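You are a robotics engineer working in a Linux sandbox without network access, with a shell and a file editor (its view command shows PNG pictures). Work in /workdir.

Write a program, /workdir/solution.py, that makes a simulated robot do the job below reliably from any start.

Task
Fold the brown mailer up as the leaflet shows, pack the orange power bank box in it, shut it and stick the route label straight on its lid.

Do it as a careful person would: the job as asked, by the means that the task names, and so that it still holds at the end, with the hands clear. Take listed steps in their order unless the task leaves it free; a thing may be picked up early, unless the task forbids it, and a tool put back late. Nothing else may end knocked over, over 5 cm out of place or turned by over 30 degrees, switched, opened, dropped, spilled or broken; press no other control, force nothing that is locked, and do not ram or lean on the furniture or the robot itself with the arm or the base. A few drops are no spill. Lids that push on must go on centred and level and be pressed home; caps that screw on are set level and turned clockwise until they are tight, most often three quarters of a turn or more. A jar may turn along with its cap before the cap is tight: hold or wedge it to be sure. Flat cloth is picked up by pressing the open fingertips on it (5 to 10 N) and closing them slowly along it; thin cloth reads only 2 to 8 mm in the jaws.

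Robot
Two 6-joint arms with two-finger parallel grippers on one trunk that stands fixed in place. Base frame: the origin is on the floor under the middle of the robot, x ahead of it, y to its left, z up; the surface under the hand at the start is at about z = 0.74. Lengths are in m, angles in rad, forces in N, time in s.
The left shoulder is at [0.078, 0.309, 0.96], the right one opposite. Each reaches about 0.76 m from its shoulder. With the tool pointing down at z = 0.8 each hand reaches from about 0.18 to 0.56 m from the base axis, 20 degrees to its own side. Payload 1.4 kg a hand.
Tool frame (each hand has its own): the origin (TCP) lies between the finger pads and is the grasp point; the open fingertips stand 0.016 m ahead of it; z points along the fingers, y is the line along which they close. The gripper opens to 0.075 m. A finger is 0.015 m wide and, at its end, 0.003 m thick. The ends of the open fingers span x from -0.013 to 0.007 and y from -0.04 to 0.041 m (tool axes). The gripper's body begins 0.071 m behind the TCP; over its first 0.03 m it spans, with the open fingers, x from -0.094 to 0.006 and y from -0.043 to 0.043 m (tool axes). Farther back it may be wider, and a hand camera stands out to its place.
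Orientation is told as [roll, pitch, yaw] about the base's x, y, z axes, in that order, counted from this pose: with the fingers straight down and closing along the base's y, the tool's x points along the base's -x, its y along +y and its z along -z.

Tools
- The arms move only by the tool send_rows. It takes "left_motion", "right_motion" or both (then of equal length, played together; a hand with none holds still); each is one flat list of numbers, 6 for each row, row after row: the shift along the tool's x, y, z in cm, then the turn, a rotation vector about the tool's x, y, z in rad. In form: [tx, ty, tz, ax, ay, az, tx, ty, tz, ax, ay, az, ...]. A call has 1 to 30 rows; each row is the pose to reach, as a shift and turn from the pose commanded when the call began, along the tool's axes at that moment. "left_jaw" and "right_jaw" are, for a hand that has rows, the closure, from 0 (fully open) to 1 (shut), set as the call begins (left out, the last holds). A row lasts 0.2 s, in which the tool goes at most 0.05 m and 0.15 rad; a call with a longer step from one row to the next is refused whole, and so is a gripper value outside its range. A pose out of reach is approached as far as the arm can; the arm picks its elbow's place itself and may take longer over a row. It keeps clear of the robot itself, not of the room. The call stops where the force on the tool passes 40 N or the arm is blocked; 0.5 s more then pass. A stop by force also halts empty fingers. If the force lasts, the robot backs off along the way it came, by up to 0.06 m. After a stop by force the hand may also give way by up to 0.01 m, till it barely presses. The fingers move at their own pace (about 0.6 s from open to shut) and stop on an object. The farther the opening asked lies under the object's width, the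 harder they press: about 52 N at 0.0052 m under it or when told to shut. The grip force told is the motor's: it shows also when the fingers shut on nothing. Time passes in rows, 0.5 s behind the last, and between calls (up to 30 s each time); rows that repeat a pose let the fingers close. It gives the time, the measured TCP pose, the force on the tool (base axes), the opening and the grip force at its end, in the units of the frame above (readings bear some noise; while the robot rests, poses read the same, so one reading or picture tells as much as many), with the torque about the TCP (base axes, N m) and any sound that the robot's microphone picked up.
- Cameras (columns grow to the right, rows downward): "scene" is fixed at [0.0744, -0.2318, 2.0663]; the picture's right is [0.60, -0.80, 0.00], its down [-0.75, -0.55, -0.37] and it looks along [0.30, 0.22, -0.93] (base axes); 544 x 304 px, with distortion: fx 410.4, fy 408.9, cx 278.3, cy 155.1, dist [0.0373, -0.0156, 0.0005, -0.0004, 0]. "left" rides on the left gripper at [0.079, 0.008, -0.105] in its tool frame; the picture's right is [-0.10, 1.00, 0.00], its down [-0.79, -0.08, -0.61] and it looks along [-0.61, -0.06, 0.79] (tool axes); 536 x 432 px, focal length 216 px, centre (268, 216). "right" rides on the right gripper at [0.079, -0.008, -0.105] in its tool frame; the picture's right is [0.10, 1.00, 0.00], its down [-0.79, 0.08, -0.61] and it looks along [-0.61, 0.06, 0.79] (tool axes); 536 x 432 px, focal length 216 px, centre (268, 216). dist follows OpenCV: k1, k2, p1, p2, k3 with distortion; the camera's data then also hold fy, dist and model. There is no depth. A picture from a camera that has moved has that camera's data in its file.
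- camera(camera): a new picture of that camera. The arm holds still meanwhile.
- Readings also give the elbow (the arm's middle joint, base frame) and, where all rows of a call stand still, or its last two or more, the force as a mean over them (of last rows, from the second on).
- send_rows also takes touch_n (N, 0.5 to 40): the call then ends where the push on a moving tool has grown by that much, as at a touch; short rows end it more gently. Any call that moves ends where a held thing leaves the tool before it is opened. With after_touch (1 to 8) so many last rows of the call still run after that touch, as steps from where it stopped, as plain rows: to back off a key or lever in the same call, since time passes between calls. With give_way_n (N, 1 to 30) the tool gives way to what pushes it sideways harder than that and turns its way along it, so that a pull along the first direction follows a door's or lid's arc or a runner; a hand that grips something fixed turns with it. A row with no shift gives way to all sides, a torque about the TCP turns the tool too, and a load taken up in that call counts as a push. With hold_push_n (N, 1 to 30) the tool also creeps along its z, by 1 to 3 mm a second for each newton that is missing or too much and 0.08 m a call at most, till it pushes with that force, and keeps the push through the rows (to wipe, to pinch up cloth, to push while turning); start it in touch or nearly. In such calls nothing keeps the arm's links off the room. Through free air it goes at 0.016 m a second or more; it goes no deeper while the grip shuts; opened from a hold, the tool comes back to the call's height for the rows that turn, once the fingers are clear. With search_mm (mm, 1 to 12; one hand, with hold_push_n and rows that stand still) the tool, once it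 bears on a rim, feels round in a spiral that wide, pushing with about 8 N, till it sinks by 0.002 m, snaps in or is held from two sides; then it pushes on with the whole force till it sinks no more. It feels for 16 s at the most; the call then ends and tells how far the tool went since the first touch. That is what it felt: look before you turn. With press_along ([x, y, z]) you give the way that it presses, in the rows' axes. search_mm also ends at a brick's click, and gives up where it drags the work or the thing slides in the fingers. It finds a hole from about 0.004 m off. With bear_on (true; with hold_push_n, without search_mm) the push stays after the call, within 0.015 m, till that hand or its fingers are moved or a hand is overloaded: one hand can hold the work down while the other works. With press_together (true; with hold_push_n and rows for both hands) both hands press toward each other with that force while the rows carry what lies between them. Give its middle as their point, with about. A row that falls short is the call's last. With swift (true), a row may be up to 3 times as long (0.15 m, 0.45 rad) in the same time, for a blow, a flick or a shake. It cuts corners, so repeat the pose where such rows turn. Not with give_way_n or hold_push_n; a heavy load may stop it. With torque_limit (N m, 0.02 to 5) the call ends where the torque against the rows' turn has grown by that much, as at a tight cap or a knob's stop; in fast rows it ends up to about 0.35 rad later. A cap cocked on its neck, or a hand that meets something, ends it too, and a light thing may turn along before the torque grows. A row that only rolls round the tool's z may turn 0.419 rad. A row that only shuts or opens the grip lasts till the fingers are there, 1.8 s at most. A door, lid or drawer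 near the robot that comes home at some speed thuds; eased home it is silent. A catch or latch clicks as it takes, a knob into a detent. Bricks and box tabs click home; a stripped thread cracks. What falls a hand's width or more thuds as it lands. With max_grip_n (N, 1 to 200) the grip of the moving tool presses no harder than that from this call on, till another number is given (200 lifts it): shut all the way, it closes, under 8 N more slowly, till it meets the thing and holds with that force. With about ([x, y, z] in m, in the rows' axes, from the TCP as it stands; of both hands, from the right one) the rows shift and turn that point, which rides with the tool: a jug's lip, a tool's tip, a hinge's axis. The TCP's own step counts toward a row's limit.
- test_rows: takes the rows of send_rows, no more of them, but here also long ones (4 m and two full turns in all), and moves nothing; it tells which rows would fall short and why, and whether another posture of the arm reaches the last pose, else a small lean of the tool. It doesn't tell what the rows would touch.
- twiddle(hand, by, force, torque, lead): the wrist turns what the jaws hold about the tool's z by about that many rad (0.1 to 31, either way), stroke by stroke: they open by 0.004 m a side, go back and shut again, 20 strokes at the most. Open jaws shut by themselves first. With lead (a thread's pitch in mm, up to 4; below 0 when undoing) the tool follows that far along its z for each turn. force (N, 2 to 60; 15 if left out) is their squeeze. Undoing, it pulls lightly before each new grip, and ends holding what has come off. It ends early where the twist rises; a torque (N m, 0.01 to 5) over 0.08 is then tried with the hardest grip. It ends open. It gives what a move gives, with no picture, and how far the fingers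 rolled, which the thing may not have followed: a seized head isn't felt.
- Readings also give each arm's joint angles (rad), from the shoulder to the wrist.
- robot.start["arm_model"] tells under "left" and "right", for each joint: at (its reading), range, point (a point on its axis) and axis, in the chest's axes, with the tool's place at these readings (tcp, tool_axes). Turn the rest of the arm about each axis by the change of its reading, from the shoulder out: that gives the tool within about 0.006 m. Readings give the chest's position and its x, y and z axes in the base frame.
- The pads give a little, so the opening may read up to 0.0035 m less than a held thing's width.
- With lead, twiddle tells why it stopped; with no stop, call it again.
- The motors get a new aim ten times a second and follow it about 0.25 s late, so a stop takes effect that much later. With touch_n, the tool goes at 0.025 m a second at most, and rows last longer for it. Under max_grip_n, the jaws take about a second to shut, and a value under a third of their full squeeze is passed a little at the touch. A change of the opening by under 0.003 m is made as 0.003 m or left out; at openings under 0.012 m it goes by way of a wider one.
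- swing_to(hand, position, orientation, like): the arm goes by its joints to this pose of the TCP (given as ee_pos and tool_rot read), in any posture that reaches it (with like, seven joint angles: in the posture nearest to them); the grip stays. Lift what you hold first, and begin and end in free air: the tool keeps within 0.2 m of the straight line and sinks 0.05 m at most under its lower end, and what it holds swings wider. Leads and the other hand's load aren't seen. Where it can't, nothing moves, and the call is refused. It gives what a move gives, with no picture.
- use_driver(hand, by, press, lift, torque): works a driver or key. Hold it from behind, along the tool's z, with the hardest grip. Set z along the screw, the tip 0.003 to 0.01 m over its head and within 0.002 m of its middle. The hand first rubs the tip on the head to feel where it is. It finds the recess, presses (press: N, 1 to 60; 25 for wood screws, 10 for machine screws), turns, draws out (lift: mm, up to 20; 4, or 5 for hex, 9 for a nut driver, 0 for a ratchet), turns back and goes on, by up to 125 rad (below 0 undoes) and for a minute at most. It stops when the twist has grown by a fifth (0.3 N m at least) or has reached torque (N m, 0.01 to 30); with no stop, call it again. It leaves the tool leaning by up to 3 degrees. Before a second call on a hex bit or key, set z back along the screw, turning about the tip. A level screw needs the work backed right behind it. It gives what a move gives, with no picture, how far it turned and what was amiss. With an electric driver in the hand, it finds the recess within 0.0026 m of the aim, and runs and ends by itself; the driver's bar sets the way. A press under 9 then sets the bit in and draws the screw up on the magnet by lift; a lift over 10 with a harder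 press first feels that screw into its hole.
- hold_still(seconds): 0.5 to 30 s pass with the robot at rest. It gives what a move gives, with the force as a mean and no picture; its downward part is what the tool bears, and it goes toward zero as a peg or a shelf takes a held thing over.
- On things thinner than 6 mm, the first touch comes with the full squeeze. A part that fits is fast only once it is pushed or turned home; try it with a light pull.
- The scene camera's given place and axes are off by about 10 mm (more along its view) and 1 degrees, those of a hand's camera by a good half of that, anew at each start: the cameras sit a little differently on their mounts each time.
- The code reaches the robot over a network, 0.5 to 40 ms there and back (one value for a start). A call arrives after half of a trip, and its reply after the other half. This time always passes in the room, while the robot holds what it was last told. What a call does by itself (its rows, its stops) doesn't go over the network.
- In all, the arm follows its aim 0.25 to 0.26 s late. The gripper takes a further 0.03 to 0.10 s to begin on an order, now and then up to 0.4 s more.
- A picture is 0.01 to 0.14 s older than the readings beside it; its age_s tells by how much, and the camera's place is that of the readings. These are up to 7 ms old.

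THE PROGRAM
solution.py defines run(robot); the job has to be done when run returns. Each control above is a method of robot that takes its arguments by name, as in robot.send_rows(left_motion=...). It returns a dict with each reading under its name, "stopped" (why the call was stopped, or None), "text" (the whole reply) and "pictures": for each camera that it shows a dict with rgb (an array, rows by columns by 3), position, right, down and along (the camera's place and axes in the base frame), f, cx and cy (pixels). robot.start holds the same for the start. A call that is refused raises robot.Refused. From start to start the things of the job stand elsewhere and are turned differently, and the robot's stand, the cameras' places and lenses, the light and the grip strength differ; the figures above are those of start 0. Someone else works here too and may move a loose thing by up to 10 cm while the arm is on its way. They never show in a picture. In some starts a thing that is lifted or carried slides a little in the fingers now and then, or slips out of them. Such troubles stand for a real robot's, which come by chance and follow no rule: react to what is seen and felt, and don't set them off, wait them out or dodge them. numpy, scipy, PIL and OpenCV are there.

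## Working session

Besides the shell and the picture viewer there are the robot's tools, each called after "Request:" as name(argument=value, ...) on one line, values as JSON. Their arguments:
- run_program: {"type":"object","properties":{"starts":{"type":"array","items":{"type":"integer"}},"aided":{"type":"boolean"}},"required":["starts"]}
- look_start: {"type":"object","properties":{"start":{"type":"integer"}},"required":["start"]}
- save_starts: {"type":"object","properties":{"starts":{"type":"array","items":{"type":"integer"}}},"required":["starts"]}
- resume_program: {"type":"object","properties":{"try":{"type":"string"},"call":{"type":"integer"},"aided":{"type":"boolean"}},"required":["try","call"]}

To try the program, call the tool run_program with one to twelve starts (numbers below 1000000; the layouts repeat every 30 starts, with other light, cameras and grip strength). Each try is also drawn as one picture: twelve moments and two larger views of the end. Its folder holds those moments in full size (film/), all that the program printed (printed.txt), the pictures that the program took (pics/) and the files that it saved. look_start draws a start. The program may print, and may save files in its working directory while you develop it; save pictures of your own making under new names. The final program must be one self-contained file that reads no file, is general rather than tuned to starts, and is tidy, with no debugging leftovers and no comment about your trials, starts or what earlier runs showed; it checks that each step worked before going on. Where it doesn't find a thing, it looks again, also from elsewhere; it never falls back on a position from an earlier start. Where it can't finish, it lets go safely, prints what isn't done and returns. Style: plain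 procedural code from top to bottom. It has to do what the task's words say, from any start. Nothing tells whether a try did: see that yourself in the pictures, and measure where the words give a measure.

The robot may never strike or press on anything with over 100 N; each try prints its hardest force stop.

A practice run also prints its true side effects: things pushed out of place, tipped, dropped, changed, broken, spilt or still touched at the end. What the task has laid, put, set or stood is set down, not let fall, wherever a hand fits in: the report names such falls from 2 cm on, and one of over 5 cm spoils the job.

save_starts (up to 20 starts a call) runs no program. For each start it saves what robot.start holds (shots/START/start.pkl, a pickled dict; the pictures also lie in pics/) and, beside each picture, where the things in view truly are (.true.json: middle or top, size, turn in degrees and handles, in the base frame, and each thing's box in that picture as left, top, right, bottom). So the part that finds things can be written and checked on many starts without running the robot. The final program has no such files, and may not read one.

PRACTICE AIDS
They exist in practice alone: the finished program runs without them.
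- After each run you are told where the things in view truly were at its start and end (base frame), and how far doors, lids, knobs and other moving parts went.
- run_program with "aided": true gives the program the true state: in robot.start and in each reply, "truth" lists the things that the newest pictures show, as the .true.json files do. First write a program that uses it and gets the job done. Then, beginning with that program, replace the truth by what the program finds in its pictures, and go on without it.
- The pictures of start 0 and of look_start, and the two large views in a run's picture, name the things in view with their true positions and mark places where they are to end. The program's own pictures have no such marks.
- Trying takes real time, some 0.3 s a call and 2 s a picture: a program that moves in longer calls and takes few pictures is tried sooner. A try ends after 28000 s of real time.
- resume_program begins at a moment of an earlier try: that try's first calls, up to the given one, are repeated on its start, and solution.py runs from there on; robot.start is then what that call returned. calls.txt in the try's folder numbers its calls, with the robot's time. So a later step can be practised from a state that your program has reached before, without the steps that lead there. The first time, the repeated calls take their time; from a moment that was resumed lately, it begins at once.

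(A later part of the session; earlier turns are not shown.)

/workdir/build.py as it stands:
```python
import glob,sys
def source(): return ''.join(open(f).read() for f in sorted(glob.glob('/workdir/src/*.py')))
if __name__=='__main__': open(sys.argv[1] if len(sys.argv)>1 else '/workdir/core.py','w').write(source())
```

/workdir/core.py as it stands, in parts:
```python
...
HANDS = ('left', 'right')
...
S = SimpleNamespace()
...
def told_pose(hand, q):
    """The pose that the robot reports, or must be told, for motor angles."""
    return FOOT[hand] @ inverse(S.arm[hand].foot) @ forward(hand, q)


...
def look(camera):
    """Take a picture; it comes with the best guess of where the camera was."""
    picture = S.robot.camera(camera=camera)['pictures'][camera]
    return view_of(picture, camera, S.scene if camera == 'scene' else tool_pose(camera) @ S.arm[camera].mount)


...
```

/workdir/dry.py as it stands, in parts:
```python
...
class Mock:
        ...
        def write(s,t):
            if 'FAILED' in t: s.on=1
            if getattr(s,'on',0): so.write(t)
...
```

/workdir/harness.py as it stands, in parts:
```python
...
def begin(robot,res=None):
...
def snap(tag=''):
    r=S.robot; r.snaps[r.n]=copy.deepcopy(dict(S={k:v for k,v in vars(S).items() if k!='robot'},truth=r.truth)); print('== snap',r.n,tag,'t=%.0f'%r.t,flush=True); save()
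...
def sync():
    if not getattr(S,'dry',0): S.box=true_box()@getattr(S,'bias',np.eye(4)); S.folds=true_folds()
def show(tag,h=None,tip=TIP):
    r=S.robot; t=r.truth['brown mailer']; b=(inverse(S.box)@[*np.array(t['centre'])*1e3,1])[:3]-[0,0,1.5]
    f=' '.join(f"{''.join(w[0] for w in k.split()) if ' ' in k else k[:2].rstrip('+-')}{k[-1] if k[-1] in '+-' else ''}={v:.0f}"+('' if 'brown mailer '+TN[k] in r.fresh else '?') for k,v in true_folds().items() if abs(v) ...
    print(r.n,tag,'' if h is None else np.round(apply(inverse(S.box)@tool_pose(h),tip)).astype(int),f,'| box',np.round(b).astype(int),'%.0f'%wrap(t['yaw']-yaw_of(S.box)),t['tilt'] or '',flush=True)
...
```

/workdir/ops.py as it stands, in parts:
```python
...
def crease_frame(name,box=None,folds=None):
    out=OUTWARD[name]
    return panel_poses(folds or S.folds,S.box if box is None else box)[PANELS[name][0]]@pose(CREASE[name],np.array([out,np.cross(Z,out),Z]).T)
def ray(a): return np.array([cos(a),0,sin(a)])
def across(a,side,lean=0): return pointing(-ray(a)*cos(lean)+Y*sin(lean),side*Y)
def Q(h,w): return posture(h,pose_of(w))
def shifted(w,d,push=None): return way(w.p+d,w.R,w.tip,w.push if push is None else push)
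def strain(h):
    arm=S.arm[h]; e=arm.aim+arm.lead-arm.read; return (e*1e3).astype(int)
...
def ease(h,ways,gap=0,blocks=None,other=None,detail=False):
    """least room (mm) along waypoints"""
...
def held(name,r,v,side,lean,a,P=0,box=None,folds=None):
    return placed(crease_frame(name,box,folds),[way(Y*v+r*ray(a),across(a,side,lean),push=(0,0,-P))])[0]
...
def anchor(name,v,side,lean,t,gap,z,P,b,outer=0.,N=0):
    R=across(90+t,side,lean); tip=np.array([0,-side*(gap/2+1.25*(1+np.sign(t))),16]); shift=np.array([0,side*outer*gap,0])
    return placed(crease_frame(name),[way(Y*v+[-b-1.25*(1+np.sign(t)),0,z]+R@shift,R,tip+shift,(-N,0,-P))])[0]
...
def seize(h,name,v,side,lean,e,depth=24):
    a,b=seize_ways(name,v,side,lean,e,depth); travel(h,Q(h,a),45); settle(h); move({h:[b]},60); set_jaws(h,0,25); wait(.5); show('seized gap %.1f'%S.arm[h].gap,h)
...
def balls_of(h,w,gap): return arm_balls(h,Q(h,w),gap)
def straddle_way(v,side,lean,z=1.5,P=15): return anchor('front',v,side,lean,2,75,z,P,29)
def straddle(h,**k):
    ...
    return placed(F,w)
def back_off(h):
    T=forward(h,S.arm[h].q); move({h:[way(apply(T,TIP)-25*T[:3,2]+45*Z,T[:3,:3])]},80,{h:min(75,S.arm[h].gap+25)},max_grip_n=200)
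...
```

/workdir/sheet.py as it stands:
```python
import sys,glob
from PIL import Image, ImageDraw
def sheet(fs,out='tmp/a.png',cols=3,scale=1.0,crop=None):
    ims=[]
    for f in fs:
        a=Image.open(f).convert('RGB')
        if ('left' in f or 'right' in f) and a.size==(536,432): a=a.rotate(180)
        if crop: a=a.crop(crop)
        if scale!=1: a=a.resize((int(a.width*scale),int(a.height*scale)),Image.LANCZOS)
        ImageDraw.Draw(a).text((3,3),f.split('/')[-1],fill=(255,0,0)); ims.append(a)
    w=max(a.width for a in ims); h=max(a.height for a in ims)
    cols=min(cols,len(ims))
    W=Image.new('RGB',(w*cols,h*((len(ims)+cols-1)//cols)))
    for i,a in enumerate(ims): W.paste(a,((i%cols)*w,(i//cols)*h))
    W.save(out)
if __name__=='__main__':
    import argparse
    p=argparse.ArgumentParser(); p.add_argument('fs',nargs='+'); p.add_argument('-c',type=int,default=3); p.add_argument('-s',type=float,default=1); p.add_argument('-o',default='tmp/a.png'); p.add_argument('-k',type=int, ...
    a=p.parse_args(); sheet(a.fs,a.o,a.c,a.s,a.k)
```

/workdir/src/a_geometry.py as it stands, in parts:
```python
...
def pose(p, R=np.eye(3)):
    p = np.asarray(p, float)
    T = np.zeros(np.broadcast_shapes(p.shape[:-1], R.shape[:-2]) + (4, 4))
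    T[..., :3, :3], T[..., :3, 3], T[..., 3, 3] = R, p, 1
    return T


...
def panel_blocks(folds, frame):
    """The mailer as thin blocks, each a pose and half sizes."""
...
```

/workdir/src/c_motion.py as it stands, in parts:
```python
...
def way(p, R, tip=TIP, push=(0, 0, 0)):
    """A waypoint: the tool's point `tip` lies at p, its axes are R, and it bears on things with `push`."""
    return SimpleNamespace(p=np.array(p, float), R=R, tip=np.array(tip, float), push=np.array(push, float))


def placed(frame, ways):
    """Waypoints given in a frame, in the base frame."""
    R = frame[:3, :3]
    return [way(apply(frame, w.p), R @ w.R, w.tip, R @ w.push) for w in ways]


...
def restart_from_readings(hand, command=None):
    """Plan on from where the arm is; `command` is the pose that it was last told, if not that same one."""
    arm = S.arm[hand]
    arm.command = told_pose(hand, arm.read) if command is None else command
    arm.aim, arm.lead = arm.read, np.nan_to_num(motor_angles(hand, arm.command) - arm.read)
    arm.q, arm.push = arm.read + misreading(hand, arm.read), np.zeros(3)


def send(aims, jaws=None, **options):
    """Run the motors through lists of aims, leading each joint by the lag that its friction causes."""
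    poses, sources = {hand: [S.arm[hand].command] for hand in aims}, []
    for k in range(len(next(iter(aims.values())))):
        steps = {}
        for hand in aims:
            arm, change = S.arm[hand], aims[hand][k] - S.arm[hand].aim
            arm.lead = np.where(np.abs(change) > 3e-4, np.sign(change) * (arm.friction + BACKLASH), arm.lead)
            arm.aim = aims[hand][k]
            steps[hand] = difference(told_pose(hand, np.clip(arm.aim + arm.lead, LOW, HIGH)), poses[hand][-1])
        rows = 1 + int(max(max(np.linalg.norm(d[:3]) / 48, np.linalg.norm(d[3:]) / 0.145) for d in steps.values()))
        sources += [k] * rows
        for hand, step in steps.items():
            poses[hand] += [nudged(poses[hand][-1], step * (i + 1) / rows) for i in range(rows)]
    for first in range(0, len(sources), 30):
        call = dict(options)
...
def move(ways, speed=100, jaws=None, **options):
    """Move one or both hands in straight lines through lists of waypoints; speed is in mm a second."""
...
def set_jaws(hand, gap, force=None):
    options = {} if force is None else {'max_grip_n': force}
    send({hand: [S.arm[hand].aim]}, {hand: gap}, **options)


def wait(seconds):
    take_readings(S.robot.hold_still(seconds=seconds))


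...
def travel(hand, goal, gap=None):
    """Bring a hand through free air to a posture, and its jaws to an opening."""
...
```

```bash
cd /workdir; cat src/d_vision.py src/e_calibrate.py
```

```text
# ---------------------------------------------------------------- seeing the mailer

def list_edges():
    """Points along the panels' edges on the flat blank, their outward normals and their panels."""
    points, normals, owners = [], [], []
    for index, name in enumerate(NAMES):
        outline = np.array(PANELS[name][3], float)
        for a, b in zip(outline, np.roll(outline, -1, 0)):
            length = np.linalg.norm(b - a)
            if length > 7.5:
                for t in np.linspace(3 / length, 1 - 3 / length, int(length / 4)):
                    points.append([*(a + (b - a) * t), CARD / 2])
                    normals.append([(b - a)[1] / length, (a - b)[0] / length, 0])
                    owners.append(index)
    return np.array(points), np.array(normals), np.array(owners)


def draw_blank():
    """A map of the flat blank, a pixel a millimetre, that tells the panel at each place."""
    plan = np.full((560, 560), -1, np.int16)
    for index, name in enumerate(NAMES):
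        cv2.fillPoly(plan, [np.round((np.array(PANELS[name][3]) + 279.5) * 16).astype(np.int32)], index, shift=4)
    return plan


def list_carriers():
    """carriers[i, j] tells whether the crease of panel j moves panel i."""
    carriers = np.eye(len(NAMES), dtype=bool)
    for i, name in enumerate(NAMES[1:], 1):
        carriers[i] |= carriers[NAMES.index(PANELS[name][0])]
    return carriers


EDGE_POINTS, EDGE_NORMALS, EDGE_OWNERS = list_edges()
PLAN = draw_blank()
CARRIERS = list_carriers()


def lens_pose(picture):
    u, _, vt = np.linalg.svd(np.array([picture['right'], picture['down'], picture['along']]).T)
    return pose(np.array(picture['position']) * 1e3, u @ vt)


def view_of(picture, camera, T):
    return SimpleNamespace(camera=camera, T=T, rgb=np.asarray(picture['rgb'], np.float32),
                           focal=np.array([picture['f'], picture.get('fy', picture['f'])]),
                           centre=np.array([picture['cx'], picture['cy']]) - 0.5,
                           dist=np.array(picture.get('dist', [0.0] * 5)))


def look(camera):
    """Take a picture; it comes with the best guess of where the camera was."""
    picture = S.robot.camera(camera=camera)['pictures'][camera]
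    return view_of(picture, camera, S.scene if camera == 'scene' else tool_pose(camera) @ S.arm[camera].mount)


def project(view, points):
    """Pixels and depths of points."""
    local = (points - view.T[:3, 3]) @ view.T[:3, :3]
    depth = np.maximum(local[..., 2], 1)
    x, y = np.clip(local[..., 0] / depth, -3, 3), np.clip(local[..., 1] / depth, -3, 3)
    k1, k2, p1, p2, k3 = view.dist
    r = np.minimum(x * x + y * y, 1)
    grow = 1 + r * (k1 + r * (k2 + r * k3))
    bent = [x * grow + 2 * p1 * x * y + p2 * (r + 2 * x * x), y * grow + p1 * (r + 2 * y * y) + 2 * p2 * x * y]
    return np.stack(bent, -1) * view.focal + view.centre, local[..., 2]


def sample(image, pixels):
    """Values at pixels, in between them too; 0 outside the picture."""
    where = [pixels[..., 1], pixels[..., 0]]
    if image.ndim == 2:
        return map_coordinates(image, where, order=1)
    return np.stack([map_coordinates(image[..., k], where, order=1) for k in range(image.shape[2])], -1)


def is_card(rgb):
    r, g, b = np.moveaxis(rgb + 1, -1, 0)
    return (r > 1.08 * g) & (r < 1.62 * g) & (g > 1.33 * b) & (r > 58)


def is_table(rgb):
    r, g, b = np.moveaxis(rgb + 1, -1, 0)
    return (g > 1.35 * r) & (b > 1.2 * r) & (b < 1.45 * g) & (g > 22)


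def first_hits(poses, eye, points):
    """Along rays from the eye through points: the first panel met (or -1), and how far away it is."""
    rays = unit(points - eye)
    local = inverse(poses)
    origins = local[:, :3, :3] @ eye + local[:, :3, 3]
    directions = rays @ np.swapaxes(local[:, :3, :3], 1, 2)
    reach = (CARD / 2 - origins[:, 2:]) / (directions[..., 2] + 1e-9)
    places = np.clip(origins[:, None, :2] + directions[..., :2] * reach[..., None] + 280, 0, 559).astype(int)
    reach[(PLAN[places[..., 1], places[..., 0]] != np.arange(len(poses))[:, None]) | (reach < 0)] = np.inf
    return np.where(np.isfinite(reach.min(0)), reach.argmin(0), -1), reach.min(0)


def visible_edges(view, box, folds):
    """The edge points that a view shows: place, panel, pixel, outward direction in the picture, and what is behind."""
    poses = np.array(list(panel_poses(folds, box).values()))
    eye, R = view.T[:3, 3], poses[EDGE_OWNERS, :3, :3]
    points = np.einsum('nij,nj->ni', R, EDGE_POINTS) + poses[EDGE_OWNERS, :3, 3]
    normals, faces = np.einsum('nij,nj->ni', R, EDGE_NORMALS), R[:, :, 2]
    facing = ((eye - points) * faces).sum(1)
    points = points - faces * (np.sign(facing * ((eye - points) * normals).sum(1)) * CARD / 2)[:, None]
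    across = unit(np.cross(np.cross(normals, faces), points - eye))
    across *= np.sign((across * normals).sum(1))[:, None]
    pixels, depth = project(view, points)
    distance = np.linalg.norm(points - eye, axis=1)
    _, nearest = first_hits(poses, eye, points)
    behind, beyond = first_hits(poses, eye, points + across * np.maximum(4, 3 * depth / view.focal[0])[:, None])
    along = unit(project(view, points + np.cross(normals, faces))[0] - pixels + 1e-9)
    outward = along[:, ::-1] * [1, -1]
    outward *= np.sign((outward * (project(view, points + across)[0] - pixels)).sum(1))[:, None]
    size = np.array(view.rgb.shape[1::-1])
    keep = (depth > 30) & (nearest > distance - 8) & (pixels > 2).all(1) & (pixels < size - 3).all(1)
    keep &= (behind < 0) | (beyond > distance + 10)
    return SimpleNamespace(points=points[keep], owners=EDGE_OWNERS[keep], pixels=pixels[keep],
                           outward=outward[keep], clear=behind[keep] < 0)


def measure_edges(view, edges, reach):
    """How far outward of each edge point, in pixels, the picture goes from card to table; and where it does."""
    offsets = np.arange(-reach - 3, reach + 3.01, 0.5)
    colours = sample(view.rgb, edges.pixels[:, None] + edges.outward[:, None] * offsets[:, None])
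    warmth = colours[..., 0] - 0.8 * colours[..., 1]
    step = warmth[:, 4:-8] - warmth[:, 8:-4]
    fitting = is_card(colours[:, :-12]) & is_table(colours[:, 12:]) & edges.clear[:, None]
    k = (step * fitting / (1 + (offsets[6:-6] / reach) ** 2))[:, 1:-1].argmax(1) + 1
    n = np.arange(len(k))
    a, b, c = step[n, k - 1], step[n, k], step[n, k + 1]
    return offsets[k + 6] + 0.25 * np.clip((a - c) / np.minimum(a - 2 * b + c, -1e-6), -2, 2), fitting[n, k] & (b > 8)


def edge_rates(view, edges, box, folds):
    """How the edges move outward in the picture with the camera's twist, the mailer's twist and its creases."""
    here = edges.points
    gradient = np.stack([((project(view, here + 0.1 * axis)[0] - edges.pixels) * edges.outward).sum(1) / 0.1
                         for axis in (X, Y, Z)], -1)
    camera = -np.c_[gradient, np.cross(here - view.T[:3, 3], gradient)]
    whole = np.c_[gradient, np.cross(here - box[:3, 3], gradient)]
    creases = [np.cross(here - apply(T, CREASE[name]), gradient) @ T[:3, :3] @ np.cross(OUTWARD[name], Z)
               for name, T in panel_poses(folds, box).items()]
    return camera, np.c_[whole, (np.radians(creases).T * CARRIERS[edges.owners])[:, 1:]]


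def spreads(mm, degrees):
    return np.maximum(np.r_[np.broadcast_to(mm, 3), np.radians(np.broadcast_to(degrees, 3))], 1e-5)


def fit_mailer(views, box, folds, box_spread, fold_spread, camera_spread, reaches=(12, 8, 6, 4, 3, 3)):
    """Fit the mailer's pose, its creases and the cameras' poses to the edges in some views.

    The spreads say how far each may be from what is given. The views' poses are changed in place.
    """
    spread = np.r_[box_spread, [fold_spread.get(name, 0.3) for name in NAMES[1:]], np.tile(camera_spread, len(views))]
    shared, guesses, x = 5 + len(NAMES), [view.T for view in views], np.zeros(len(spread))
    fit = SimpleNamespace(box=box, folds=dict(folds))
    for reach in reaches:
        rates, misses, owners, expected = [], [], [], []
        for i, view in enumerate(views):
            edges = visible_edges(view, fit.box, fit.folds)
            miss, found = measure_edges(view, edges, reach)
            rate = np.zeros((len(miss), len(x)))
            rate[:, shared + 6 * i:shared + 6 * i + 6], rate[:, :shared] = edge_rates(view, edges, fit.box, fit.folds)
            rates.append(rate[found])
            misses.append(miss[found])
            owners.append(edges.owners[found])
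        J, miss, step = np.vstack(rates), np.concatenate(misses), np.zeros(len(x))
        for scale in (reach / 2, reach / 3, reach / 5, reach / 6):
            weight = 0.5 / (1 + ((miss - J @ step) / scale) ** 2) / max(1, reach / 4) ** 2
            information = (J.T * weight) @ J + np.diag(spread ** -2.0)
            step = np.linalg.solve(information, J.T @ (weight * miss) - x / spread ** 2)
        x += step
        fit.box = nudged(box, x[:6])
        fit.folds = {name: folds[name] + change for name, change in zip(NAMES[1:], x[6:])}
        for i, view in enumerate(views):
            view.T = nudged(guesses[i], x[shared + 6 * i:shared + 6 * i + 6])
    good = np.abs(miss - J @ step) < 0.8
    fit.count, fit.share = good.sum(), good.sum() / max(len(good), 1)
    fit.counts = dict(zip(NAMES, np.bincount(np.concatenate(owners)[good], minlength=len(NAMES))))
    fit.covariance = np.linalg.inv(information)
    return fit


def search_mailer(view, box, folds, shifts, yaws):
    """Of all these shifts over the table and turns of the mailer, the one that best matches its outline."""
    blur = max(1.0, 0.4 * np.diff(shifts[:2])[0] * view.focal[0] / np.linalg.norm(view.T[:3, 3] - box[:3, 3]))
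    card, table = (cv2.GaussianBlur(mask.astype(np.float32), (0, 0), blur) for mask in (is_card(view.rgb), is_table(view.rgb)))
    grid = np.stack(np.meshgrid(shifts, shifts, [0]), -1).reshape(-1, 1, 3)
    best = (-1, box)
    for yaw in yaws:
        turned = nudged(box, np.r_[0, 0, 0, Z * np.radians(yaw)])
        edges = visible_edges(view, turned, folds)
        pick = np.flatnonzero(edges.clear)[::3]
        pixels, margin = project(view, edges.points[pick] + grid)[0], edges.outward[pick] * (1 + 1.5 * blur)
        score = (sample(card, pixels - margin) * (sample(table, pixels + margin) + 0.3 - 0.3 * sample(card, pixels + margin))).sum(1)
        if score.max() > best[0]:
            best = (score.max(), nudged(turned, np.r_[grid[score.argmax(), 0], 0, 0, 0]))
    return best[1], best[0]


# ---------------------------------------------------------------- calibrating the arms on the flat blank

FINGERTIPS = np.array([[5.5, -39.4, 16], [5.5, 39.4, 16]])     # the corners that the hand's camera sees
ZERO_SPREAD = np.array([8, 12, 12, 60, 30, 50]) * 1e-3


def wake_up(robot):
    S.robot, S.arm = robot, {}
    S.scene = lens_pose(robot.start['pictures']['scene'])
    S.box, S.folds = pose([0, 0, -1e4]), {name: 0.0 for name in NAMES[1:]}
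    S.feeder = S.bank = S.leaflet = None
    S.carrying = False
    for hand in HANDS:
        S.arm[hand] = SimpleNamespace(foot=FOOT[hand], zero=np.zeros(6), sag=SAG, friction=FRICTION, lost=False)
    take_readings(robot.start)
    for hand in HANDS:
        arm = S.arm[hand]
        arm.mount = arm.given_mount = inverse(told_pose(hand, arm.read)) @ lens_pose(robot.start['pictures'][hand])
        restart_from_readings(hand)
        arm.lost = True


def viewing_postures(hand, count):
    """Postures, as unlike as may be, from which the hand's camera sees much of the blank."""
    random = np.random.default_rng(1)
    n = 3000
    tilt, bearing, roll = 45 * np.sqrt(random.random(n)), random.uniform(0, 360, n), random.uniform(0, 360, n)
    R = turn(Z, bearing) @ turn(Y, tilt) @ turn(Z, roll) @ DOWN
    middle = apply(S.box, [0, 50, 0])
    T = pose(middle + random.uniform([-220, -250, 95], [120, 250, 190], (n, 3)), R)
    q = posture(hand, T)
    camera = T @ S.arm[hand].mount
    usable = joint_margin(q) > 0.15
    usable &= (unit(middle - camera[:, :3, 3]) * (camera[:, :3, :3] @ unit([0, -0.3, 1]))).sum(1) > cos(27)
    q = q[usable]
    q = q[clearance(hand, q, OPEN, obstacles()) > 35]
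    if len(q) < count:
        raise Failed(f'the {hand} hand cannot look at the blank')
    scaled, chosen = q * [1.5, 0.7, 0.7, 1, 1.5, 1], [q[:, 5].argmin()]
    while len(chosen) < count:
        chosen.append(np.linalg.norm(scaled[:, None] - scaled[chosen], axis=2).min(1).argmax())
    return sorted(q[chosen], key=lambda p: p[5])


def find_fingertips(views):
    """The pixels of the open fingertips: the ends of what never shows card in the hand's pictures."""
    warmth = np.max([cv2.GaussianBlur(view.rgb[..., 0] - view.rgb[..., 2], (0, 0), 0.7) for view in views], 0)
    guesses = project(SimpleNamespace(**{**vars(views[0]), 'T': S.arm[views[0].camera].mount}), FINGERTIPS)[0]
    tips = []
    for guess in guesses:
        grid = guess + np.stack(np.meshgrid(np.arange(-40, 40, 0.25), np.arange(-35, 45, 0.25)), -1)
        patch = sample(warmth, grid)
        _, parts = cv2.connectedComponents((patch < 0.55 * np.percentile(patch, 70) + 5).astype(np.uint8))
        finger = parts == np.bincount(parts[-1], weights=parts[-1] > 0).argmax()
        rows, columns = np.nonzero(finger)
        end = rows < rows.min() + 8
        if rows.min() == 0 or not 8 < end.sum() / 4 < 80:
            return None
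        tips.append([grid[0, 0, 0] + columns[end].mean() / 4, grid[rows.min(), 0, 1]])
    return np.array(tips)


def solve_calibration(sightings, tips, blank):
    """Find the arms' errors, the cameras' mounts and the blank's pose that explain all the sightings.

    With the tool down in front of its shoulder, an arm reads its position nearly right, whatever its errors.
    """
    trusted = {hand: pose(np.array([[300, 300, 800], [450, 300, 800], [350, 300, 950]]) * [1, -SIDE[hand], 1], DOWN)
               for hand in HANDS}

    def unpack(x):
        for hand, part in zip(HANDS, x[3:].reshape(2, -1)):
            arm = S.arm[hand]
            arm.zero, arm.sag = part[:6] * ZERO_SPREAD, SAG * (1 + 0.2 * part[6:12])
            arm.mount = nudged(arm.given_mount, part[12:18] * spreads(7, 1))
            arm.foot = nudged(FOOT[hand], part[18:] * spreads([20, 10, 10], [0.2, 0.4, 0]) - [0, 0, 0, 0, 0.015, 0])
        return on_table(*(blank[:2, 3] + 25 * x[:2]), yaw_of(blank) + 1.5 * x[2])

    def misses(x):
        box, parts = unpack(x), [x]
        for hand in HANDS:
            q = motor_angles(hand, trusted[hand])
            parts.append((forward(hand, q + misreading(hand, q)) - trusted[hand])[:, :3, 3].ravel() / 3)
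            own = [s for s in sightings if s.view.camera == hand]
            if own:
                read = np.array([s.read for s in own])
                tools = forward(hand, read + misreading(hand, read) - BACKLASH * np.array([s.heading for s in own]))
                cameras = blank @ inverse(box) @ tools @ S.arm[hand].mount
                parts += [s.whiten @ difference(camera, s.view.T) for s, camera in zip(own, cameras)]
            if tips.get(hand) is not None:
                lens = SimpleNamespace(**{**vars(own[0].view), 'T': S.arm[hand].mount})
                parts.append((project(lens, FINGERTIPS)[0] - tips[hand]).ravel() * 1.5)
        return np.concatenate(parts)

    result = least_squares(misses, np.zeros(51), loss='soft_l1', f_scale=2, max_nfev=20)
    box = unpack(result.x)
    for hand in HANDS:
        S.arm[hand].q = S.arm[hand].aim + misreading(hand, S.arm[hand].aim)
    return box, np.sqrt(np.mean(result.fun ** 2))


def sight_blank(hand, blank):
    """Where the hand's camera is, told by the blank's outline; None if that is not plain to see."""
    view = look(hand)
    found, _ = search_mailer(view, S.box, S.folds, np.arange(-64, 65, 8), (-8, -4, 0, 4, 8))
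    view.T = blank @ inverse(found) @ view.T
    fit = fit_mailer([view], blank, S.folds, spreads(0, 0), {}, spreads(25, 7), (20, 14, 10, 6, 4, 3, 3))
    arm = S.arm[hand]
    lag = arm.aim + arm.lead - arm.read
    if fit.count < 70 or fit.share < 0.85 or np.abs(lag).max() > 0.06:
        return None
    covariance = fit.covariance[-6:, -6:] + np.diag(spreads(0.7, 0.15) ** 2)
    return SimpleNamespace(view=view, read=arm.read, heading=np.sign(arm.lead), lag=lag,
                           whiten=np.linalg.inv(np.linalg.cholesky(covariance)))


def calibrate():
    blank, sightings, tips = S.box, [], {}
    for hand in HANDS:
        for q in viewing_postures(hand, 10):
            travel(hand, q, OPEN)
            sighting = sight_blank(hand, blank)
            if sighting:
                sightings.append(sighting)
                if len(sightings) % 3 == 1:
                    S.box, _ = solve_calibration(sightings, tips, blank)
        own = [s for s in sightings if s.view.camera == hand]
        tips[hand] = find_fingertips([s.view for s in own]) if len(own) > 4 else None
        S.arm[hand].friction = np.median([FRICTION, FRICTION] + [np.abs(s.lag) for s in own], 0)
        park(hand)
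    S.box, misfit = solve_calibration(sightings, tips, blank)
    return sightings, tips, misfit
```

```bash
cd /workdir; ls runs/054_start22 runs/054_start22/film; tail -30 runs/054_start22/log.txt | cut -c1-260; tail -25 runs/054_start22/printed.txt | cut -c1-260
```

```text
runs/054_start22:
calls.txt
film
film.png
log.txt
pics.pkl
printed.txt
snaps.pkl
solution.py

runs/054_start22/film:
00_159s.png
01_170s.png
02_188s.png
03_198s.png
04_209s.png
05_236s.png
06_250s.png
07_278s.png
08_294s.png
09_311s.png
10_351s.png
11_366s.png
170 send_rows l F[ 2  6 16] push[  0  -3 -12] lag[ 25  78  41 -13 -32  42]
171 send_rows l F[ 2  4 17] push[  0  -3 -12] lag[ 19  77  41 -13 -13  28]
172 send_rows l F[ 1  4 17] push[  0  -3 -12] lag[ 22  77  41 -13 -17  30]
173 send_rows l F[ 2  5 16] push[  0  -3 -12] lag[ 22  75  41 -15 -12  26]
174 send_rows l F[ 2  6 16] push[  0  -3 -12] lag[ 25  76  41 -15 -16  30]
175 send_rows l F[ 3  5 16] push[  0  -3 -12] lag[ 25  76  41 -15 -14  27]
176 send_rows l F[ 0  6 17] push[  0  -3 -12] lag[ 33  76  41 -72 -21  35]
177 send_rows l F[ 4  5 19] push[  0  -3 -12] lag[ 28  76  41 -71 -19  32]
178 send_rows l F[-7  9 15] push[  0  -3 -12] lag[ 35  74   1 -80 -47  39]
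179 send_rows l F[-6  6 15] push[  0  -3 -12] lag[ 23  72   5 -80 -38  32]
180 send_rows l F[-2  2 -3] push[0 0 0] lag[  8 -33 -20  25  21  15]
181 send_rows l F[2 1 0] push[0 0 0] lag[  5 -33 -16  20  20  10]
182 hold_still l F[-1  1  1] push[0 0 0] lag[  5 -31 -16  18  20  10] | r F[0 0 0] push[0 0 0] lag[ -1   3  -4   6   8 -10]
183 hold_still l F[ 0  1 -3] push[0 0 0] lag[  5 -31 -14  16  20  10] | r F[1 0 0] push[0 0 0] lag[ -1   3  -4   6   8 -10]
184 send_rows l F[-1  1 -4] push[0 0 0] lag[  5 -35 -15  21  20  10]
185 send_rows l F[ 3  1 -4] push[0 0 0] lag[  5 -30 -15  22  14  10]
186 send_rows l F[ 0 -2 -4] push[0 0 0] lag[ -2 -28 -27  36  12 -12]
187 send_rows l F[-7 -6  2] push[0 0 0] lag[ -2  20  -6  17 -21 -12]
188 send_rows r F[-4 -4  1] push[0 0 0] lag[ -3  35 -27 -24  19  15]
189 send_rows r F[-6 -6  1] push[0 0 0] lag[-14  31 -24 -23  12 -21]
190 send_rows r F[ 4  7 -2] push[0 0 0] lag[ -8 -34   9  21 -18 -14]
191 send_rows r F[ 1  0 -4] push[0 0 0] lag[  8 -21 -43 -14  19  17]
192 send_rows r F[1 0 3] push[0 0 0] lag[  4  28   9 -31  12  12]
193 send_rows r F[ 1 -2 21] push[  0   0 -15] lag[  7 131  64 144 -56 -48]
194 send_rows l F[ 8  6 -4] push[0 0 0] lag[  7 -35  22 -31  18  21]
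195 send_rows l F[ 6  5 -2] push[0 0 0] lag[  7 -45  19 -32 -23  14]
196 send_rows l F[ 8  7 -2] push[0 0 0] lag[  7 -40  18 -30 -20 -16]
197 send_rows l F[ 6  6 -4] push[0 0 0] lag[  9 -38   5 -29 -18  26]
198 send_rows l F[ 4 15 -4] push[0 0 0] lag[  63  -18   16   13 -136   55]
199 send_rows l F[ 0  0 -1] push[ 0 -1  1] lag[  98  -11   22   81 -210   71]
25/3N 29/3N 34/3N 49/2N 71/1N 103 front 87.2 gap 2.3 F 25.8 [ -1.8 -30.1   3.6   0.5 -30.    3.6]
103 gripped [-28 -52   5] fr=87 | box [ 2 -1  2] 0 1
104 carried [-30 -50  10] fr=85 ba=3 | box [2 1 4] -1 4
107 dropped  fr=48 | box [ 1 15  0] -1 
114 seized gap 2.9 [-27 -63  31] fr=62 | box [2 4 0] 0 
115 over [-29 -20  24] fr=140 fe+=-4 fe-=-4 | box [1 6 0] 0 
116 held  fr=142 fe+=-12 fe-=-12 | box [1 6 0] 0 
117 back [-28 -54  35] fr=89 | box [ 3 -2  0] 0 
119 off  fr=84 | box [2 0 0] 0 
== snap 119  t=230
126 tuck 0.4 gap 59.2 F 12.6; 128 tuck 11.2 gap 56.0 F 0.0; 130 off  fr=84 tu=11 | box [0 1 0] 0 
137 tuck 11.8 gap 59.8 F 14.3; 139 tuck 42.1 gap 56.7 F 0.0; 141 off  fr=84 tu=20 | box [ 1 -1  0] 0 
148 tuck 20.6 gap 58.1 F 10.7; 150 tuck 20.2 gap 55.1 F 0.0; 152 off  fr=84 tu=20 | box [0 1 0] 0 
159 tuck 20.8 gap 58.3 F 11.9; 161 tuck 54.4 gap 55.8 F 0.1; 163 off  fr=84 tu=28 | box [0 0 0] 0 
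== snap 163  t=312
33/4N 38/4N 43/2N 51/2N 68/1N 182 tuck 88.3 gap 2.3 F 25.9 [ 0.8  1.1  2.5 -1.5  1.1  2.5]
182 gripped [ -1 210   4] fr=84 tu=88 | box [0 0 0] 0 
186 dropped  fr=84 tu=50 | box [ 0 -9  0] 0 
== snap 186  t=344
   chose {'side': 1, 'lean': 0} 21
   chose {'side': -1, 'lean': 30} 13
193 hold [  0 -60  12] fr=84 tu=50 | box [0 0 0] 0 
197 p3 [ -8 216   1] fr=84 tu=50 | box [0 0 0] 0 
198 p5 [  3 199   0] fr=84 li=2 tu=57 | box [ 0 -8  0] -2 
FAILED [('run', 21), ('move', 408), ('send', 377)] stopped in row 7 (right hand): the force on the tool passed its limit at 40 N (the readings are from after the stop); the commanded pose is now the measured one
```

```bash
cd /workdir; python sheet.py runs/054_start22/film/09* runs/054_start22/film/10* runs/054_start22/film/11* -c 2 -s 1; python -c "
from PIL import Image
print(Image.open('tmp/a.png').size, Image.open('runs/054_start22/film/11_366s.png').size, Image.open('runs/054_start22/film.png').size)"; tail -12 runs/054_start22/calls.txt | cut -c1-200; ls start0 start0/pics
```

```text
(1280, 800) (640, 400) (1280, 1000)
188 351.4 s send_rows
189 352.2 s send_rows
190 352.9 s send_rows
191 353.6 s send_rows
192 355.6 s send_rows
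193 357.5 s send_rows
194 358.4 s send_rows
195 359.2 s send_rows
196 359.9 s send_rows
197 362.0 s send_rows
198 363.8 s send_rows
199 366.2 s send_rows
start0:
pics

start0/pics:
000_left.json
000_left.png
000_right.json
000_right.png
000_scene.json
000_scene.png
```

View /workdir/runs/054_start22/film.png

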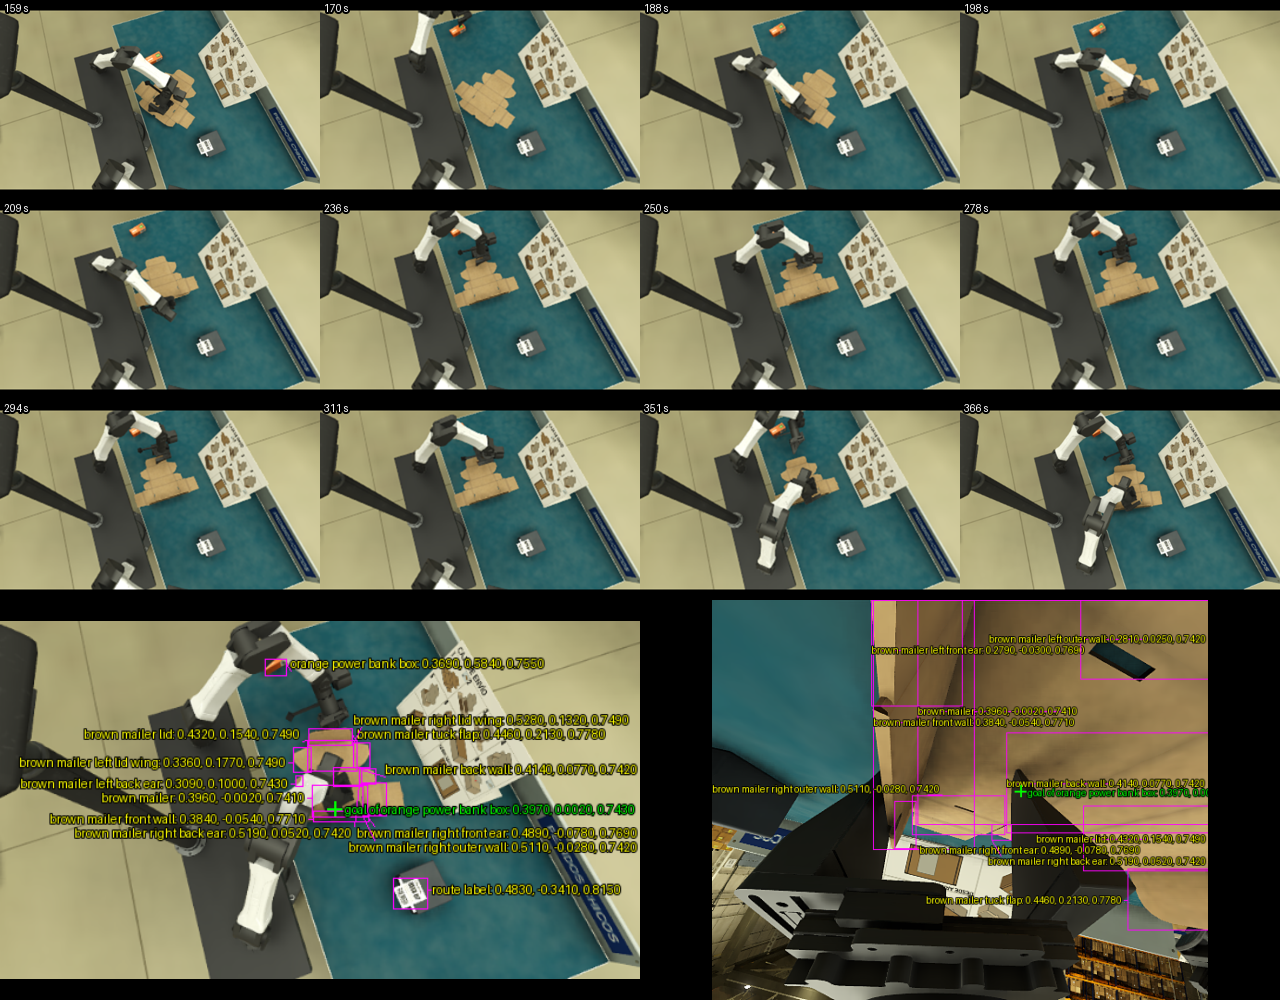

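```bash
cd /workdir
python - <<'E'
import re
s=open('src/c_motion.py').read()
s=s.replace("""            for hand in aims:
                S.arm[hand].command, S.arm[hand].lost = told_pose(hand, S.arm[hand].read), True
""","""            halted = [hand for hand in HANDS if hand in aims or f'({hand} hand)' in (reply['stopped'] or '')]
            for hand in halted:
                S.arm[hand].command, S.arm[hand].lost = told_pose(hand, S.arm[hand].read), True
""").replace("""            for hand in aims:
                restart_from_readings(hand)
""","""            for hand in halted:
                restart_from_readings(hand)
""")
open('src/c_motion.py','w').write(s)
s=open('ops.py').read()
a=s.index('def straddle_way'); b=s.index('def back_off')
s=s[:a]+'''def straddle_way(v,side,lean,z=1.5,P=14): return anchor('front',v,side,lean,3,75,z,P,27)
def plough_ways(v,side,lean,top=134):
    F=crease_frame('back',folds={**S.folds,'back':0}); V=Y*v
    w=[way(V+[x,0,z],across(33,side,lean)) for x,z in ((240,40),(225,6),(178,6),(120,14),(70,20))]
    w+=[way(V+46*ray(a)+4.5*ray(a-90),across(max(33,a-70),side,lean),push=ray(a+90)*(a/24+max(0,a-110)/15)) for a in np.linspace(40,top,7)]
    return placed(F,w)
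'''+s[b:]
open('ops.py','w').write(s)
E
python build.py
cat > solution.py <<'E'
import sys; sys.path.insert(0,'/workdir')
from ops import *
@guarded
def run(robot):
    begin(robot,('054_start22',119)); h='left'; o='right'
    kp=dict(v=45,side=1,lean=0); P=plough_ways(**kp); kh=dict(v=-45,side=-1,lean=30)
    print(ease(h,P,0,detail=True),ease(o,[straddle_way(**kh)],75,panel_blocks(S.folds,S.box),balls_of(h,P[-1],0),True))
    travel(h,Q(h,P[0]),0); move({h:P[1:2]})
    seize(o,'front',**kh,e=84); move({o:[held('front',36,**kh,a=a,P=2) for a in (70,57)]},40); show('tilted',o); look('left')
    move({h:P[2:3]},60); show('under',h)
    move({o:[held('front',36,**kh,a=a,P=1) for a in (70,84)]},40); set_jaws(o,75,200); show('released')
    move({o:[straddle_way(**kh,z=6,P=0)]},70); move({o:[straddle_way(**kh,z=-3,P=0),straddle_way(**kh)]},30); show('hold',o); snap()
    for a,b in ((3,4),(4,5),(5,7),(7,9),(9,11),(11,12)): move({h:P[a:b]},60); show('p%d'%b,h)
    print(strain(h)); wait(9); show('held'); look('scene')
    move({h:[P[10],P[9],shifted(P[8],0,np.zeros(3))]},60); show('back',h)
    move({h:[shifted(P[8],-P[8].R[:,2]*50,np.zeros(3))]}); move({o:[straddle_way(**kh,P=0),straddle_way(**kh,z=85,P=0)]}); wait(2); show('off'); sync(); snap(); look('scene')
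E
V=1 python dry.py 22 054 119 | head -20
```

```text
REPLAY DIFFERS [34.3  0.   0. ]
[19. 90. 22. 32.] [ 62.  -5.  36. 228.  22.   5.]
126 seized gap 2.0 [-44 -55  38] fr=84 | box [0 0 0] 0 
127 tilted [-54 -79  20] fr=84 | box [0 0 0] 0 
129 under [-46 230   7] fr=84 | box [0 0 0] 0 
131 released  fr=84 | box [0 0 0] 0 
!! [12]right trunk -6 hands 227
133 hold [ -93 -116  -40] fr=84 | box [0 0 0] 0 
== snap 133  t=25
134 p4 [-46 172  15] fr=84 | box [0 0 0] 0 
135 p5 [-45 122  21] fr=84 | box [0 0 0] 0 
136 p7 [-46  76  45] fr=84 | box [0 0 0] 0 
137 p9 [-47  51  54] fr=84 | box [0 0 0] 0 
138 p11 [-47  24  45] fr=84 | box [0 0 0] 0 
139 p12 [-45  10  35] fr=84 | box [0 0 0] 0 
[  7  28 -22  29  23  20]
140 held  fr=84 | box [0 0 0] 0 
142 back [-45  57  48] fr=84 | box [0 0 0] 0 
145 off  fr=84 | box [0 0 0] 0 
== snap 145  t=51Exception ignored on flushing sys.stdout:
BrokenPipeError: [Errno 32] Broken pipe
```

```bash
cd /workdir; sed -i 's/kh=dict(v=-45,side=-1,lean=30)/kh=dict(v=-40,side=-1,lean=15)/; s/kp=dict(v=45/kp=dict(v=40/' solution.py; V=1 python dry.py 22 054 119 2>&1 | grep -v box
```

```text
REPLAY DIFFERS [34.3  0.   0. ]
[17. 95. 22. 35.] [ 48.  34.  39. 189.  29.  -9.]
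== snap 133  t=24
!! [13]left trunk 112 hands -4
[  7  28 -22  29  23  20]
!! [15]left trunk 105 hands -2
== snap 145  t=50
dry end t=50
```

```bash
cd /workdir; sed -i 's/max(33,a-70)/max(33,a-92)/' ops.py; V=1 python dry.py 22 054 119 2>&1 | grep -v box
```

```text
REPLAY DIFFERS [34.3  0.   0. ]
[17. 92. 22. 35.] [ 48.  34.  39. 189.  29.  17.]
== snap 133  t=24
[  7 -28 -22  29  23  20]
== snap 145  t=48
dry end t=48
```

Request:
resume_program(try="054_start22", call=119, aided=true)

```text
start 22: the program ran to its end; ended at 286 s after 30 calls; force stops 0; side effects: none; picture: runs/055_start22/film.png
truly, at the start (base frame, m): brown mailer middle [0.358, -0.009, 0.741], turned -56.0 degrees; orange power bank box middle [0.404, 0.321, 0.755], turned 10.0 degrees; brown mailer inside top [0.361, -0.006, 0.743], turned -56.0 degrees; route label middle [0.483, -0.341, 0.815], turned -88.0 degrees; brown mailer left wall top middle [0.274, 0.117, 0.741], turned to -0.0 degrees (shut 90.0, open 0.0); brown mailer left outer wall middle [0.293, 0.09, 0.741], turned to -0.0 degrees (shut 90.0, open 0.0); brown mailer left back ear middle [0.365, 0.125, 0.741], turned to 0.0 degrees (shut 90.0, open 0.0); brown mailer left inner wall middle [0.257, 0.144, 0.741], turned to -0.0 degrees (shut 90.0, open 0.0); brown mailer left front ear middle [0.232, 0.037, 0.741], turned to -0.0 degrees (shut 90.0, open 0.0); brown mailer left lid wing middle [0.437, 0.162, 0.741], turned to 0.0 degrees (shut 90.0, open 0.0); brown mailer back wall middle [0.426, 0.036, 0.741], turned to -0.0 degrees (shut 90.0, open 0.0); brown mailer front wall middle [0.291, -0.053, 0.741], turned to 0.0 degrees (shut 90.0, open 0.0); brown mailer lid middle [0.492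, 0.08, 0.741], turned to -0.0 degrees (shut 90.0, open 0.0); brown mailer tuck flap middle [0.555, 0.122, 0.741], turned to -0.0 degrees (shut 90.0, open 0.0); brown mailer right back ear middle [0.484, -0.054, 0.741], turned to 0.0 degrees (shut 90.0, open 0.0); brown mailer right outer wall middle [0.423, -0.107, 0.741], turned to -0.0 degrees (shut 90.0, open 0.0)
truly, at the end (base frame, m): brown mailer middle [0.402, 0.065, 0.742], turned -1.0 degrees; orange power bank box middle [0.369, 0.584, 0.755], turned 16.0 degrees; brown mailer inside top [0.402, 0.069, 0.743], turned -1.0 degrees; route label middle [0.483, -0.341, 0.815], turned -88.0 degrees; brown mailer front wall middle [0.401, 0.01, 0.771], turned to 83.7 degrees (shut 90.0, open 0.0); brown mailer left front ear middle [0.293, 0.012, 0.769], turned to -1.3 degrees (shut 90.0, open 0.0); brown mailer back wall middle [0.404, 0.146, 0.741], turned to -0.0 degrees (shut 90.0, open 0.0); brown mailer lid middle [0.406, 0.225, 0.742], turned to 0.2 degrees (shut 90.0, open 0.0); brown mailer left lid wing middle [0.308, 0.228, 0.742], turned to 0.6 degrees (shut 90.0, open 0.0); brown mailer left back ear middle [0.297, 0.147, 0.742], turned to 0.5 degrees (shut 90.0, open 0.0); brown mailer left outer wall middle [0.284, 0.067, 0.742], turned to 0.3 degrees (shut 90.0, open 0.0); brown mailer tuck flap middle [0.408, 0.301, 0.742], turned to -0.0 degrees (shut 90.0, open 0.0); brown mailer left wall top middle [0.251, 0.068, 0.742], turned to 0.0 degrees (shut 90.0, open 0.0); brown mailer right lid wing middle [0.505, 0.223, 0.742], turned to 0.0 degrees (shut 90.0, open 0.0); brown mailer right front ear middle [0.508, 0.007, 0.769], turned to -1.3 degrees (shut 90.0, open 0.0); brown mailer right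 back ear middle [0.512, 0.141, 0.742], turned to 0.1 degrees (shut 90.0, open 0.0)
truly, parts that move: brown mailer left wall top turns from 90 (shut) to 0 (open) degrees: -0 at the start, -0 to -0 on the way, 0 at the end; brown mailer left outer wall turns from 90 (shut) to 0 (open) degrees: -0 at the start, -0 to 0.4 on the way, 0.3 at the end; brown mailer left back ear turns from 90 (shut) to 0 (open) degrees: 0 at the start, 0 to 0.5 on the way, 0.5 at the end; brown mailer left inner wall turns from 90 (shut) to 0 (open) degrees: -0 at the start, -0 to -0 on the way, -0 at the end; brown mailer left front ear turns from 90 (shut) to 0 (open) degrees: -0 at the start, -12.2 to -0 on the way, -1.3 at the end; brown mailer left lid wing turns from 90 (shut) to 0 (open) degrees: 0 at the start, 0 to 0.6 on the way, 0.6 at the end; brown mailer back wall turns from 90 (shut) to 0 (open) degrees: -0 at the start, -0 to 3.1 on the way, -0 at the end; brown mailer front wall turns from 90 (shut) to 0 (open) degrees: 0 at the start, 0 to 142.3 on the way, 83.7 at the end
[17. 92. 22. 35.] [ 48.  34.  39. 189.  29.  17.]
129 seized gap 2.9 [-40 -57  35] fr=84 | box [ 1 -2  0] 0 
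130 tilted [-40 -73  30] fr=57 | box [ 0 -3  0] 0 
132 under [-47 226   7] fr=57 | box [ 0 -3  0] 0 
134 released  fr=84 | box [-1 -1  0] 0 
136 hold [-38 -63  10] fr=84 | box [-1 -1  0] 0 
== snap 136  t=260
137 p4 [-46 170  13] fr=84 | box [-1 -1  0] 0 
138 p5 [-45 121  19] fr=84 | box [-1 -1  0] 0 
139 p7 [-44  77  44] fr=84 | box [-1 -1  0] 0 
140 p9 [-47  52  52] fr=84 | box [-1 -1  0] 0 
141 p11 [-49  29  38] fr=84 | box [-1 -1  0] 0 
142 p12 [-43  17  28] fr=84 | box [-1 -1  0] 0 
[  4 -30 -19  37  23  11]
143 held  fr=84 | box [-1 -1  0] 0 
145 back [-42  58  44] fr=84 | box [-1 -1  0] 0 
148 off  fr=84 | box [-1  0  0] 0 
== snap 148  t=286
```

```bash
cd /workdir; cat > solution.py <<'E'
import sys; sys.path.insert(0,'/workdir')
from ops import *
def zs(): T=S.robot.truth; return [round(T[n]['centre'][2]*1e3-741.5) for n in ('brown mailer','brown mailer back wall','brown mailer lid','brown mailer tuck flap','brown mailer left inner wall','brown mailer right inner wall')]
@guarded
def run(robot):
    begin(robot,('054_start22',119)); h='left'; o='right'
    kp=dict(v=40,side=1,lean=0); P=plough_ways(**kp); kh=dict(v=-40,side=-1,lean=15)
    travel(h,Q(h,P[0]),0); move({h:P[1:2]})
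    seize(o,'front',**kh,e=84)
    for up in (20,50,80): move({o:[held('front',36,**kh,a=84,box=pose(Z*up)@S.box)]},40); show('up %d %s'%(up,zs()),o)
    move({o:[held('front',36,**kh,a=84)]},40); show('down')
    for a,up in ((57,0),(45,0),(35,3),(25,10),(15,20)):
        move({o:[held('front',36,**kh,a=a,box=pose(Z*up)@S.box)]},40); show('tilted %d %s'%(a,zs()),o)
        if zs()[3]>22: break
    move({h:P[2:3]},60); show('under',h)
    move({o:[held('front',36,**kh,a=a,P=1) for a in np.linspace(a,84,4)[1:]]},40); set_jaws(o,75,200); show('released')
    move({o:[straddle_way(**kh,z=6,P=0)]},70); move({o:[straddle_way(**kh,z=-3,P=0),straddle_way(**kh)]},30); show('hold',o); snap()
    for a,b in ((3,4),(4,5),(5,7),(7,9),(9,11),(11,12)): move({h:P[a:b]},60); show('p%d'%b,h)
    print(strain(h)); wait(9); show('held'); look('scene')
    move({h:[P[10],P[9],shifted(P[8],0,np.zeros(3))]},60); show('back',h)
    move({h:[shifted(P[8],-P[8].R[:,2]*50,np.zeros(3))]}); move({o:[straddle_way(**kh,P=0),straddle_way(**kh,z=85,P=0)]}); wait(2); show('off'); sync(); snap(); look('scene')
E
V=1 python dry.py 22 054 119 2>&1 | grep -v box
```

```text
REPLAY DIFFERS [34.3  0.   0. ]
== snap 140  t=37
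[  7 -28 -22  29  23  20]
== snap 152  t=61
dry end t=61
```

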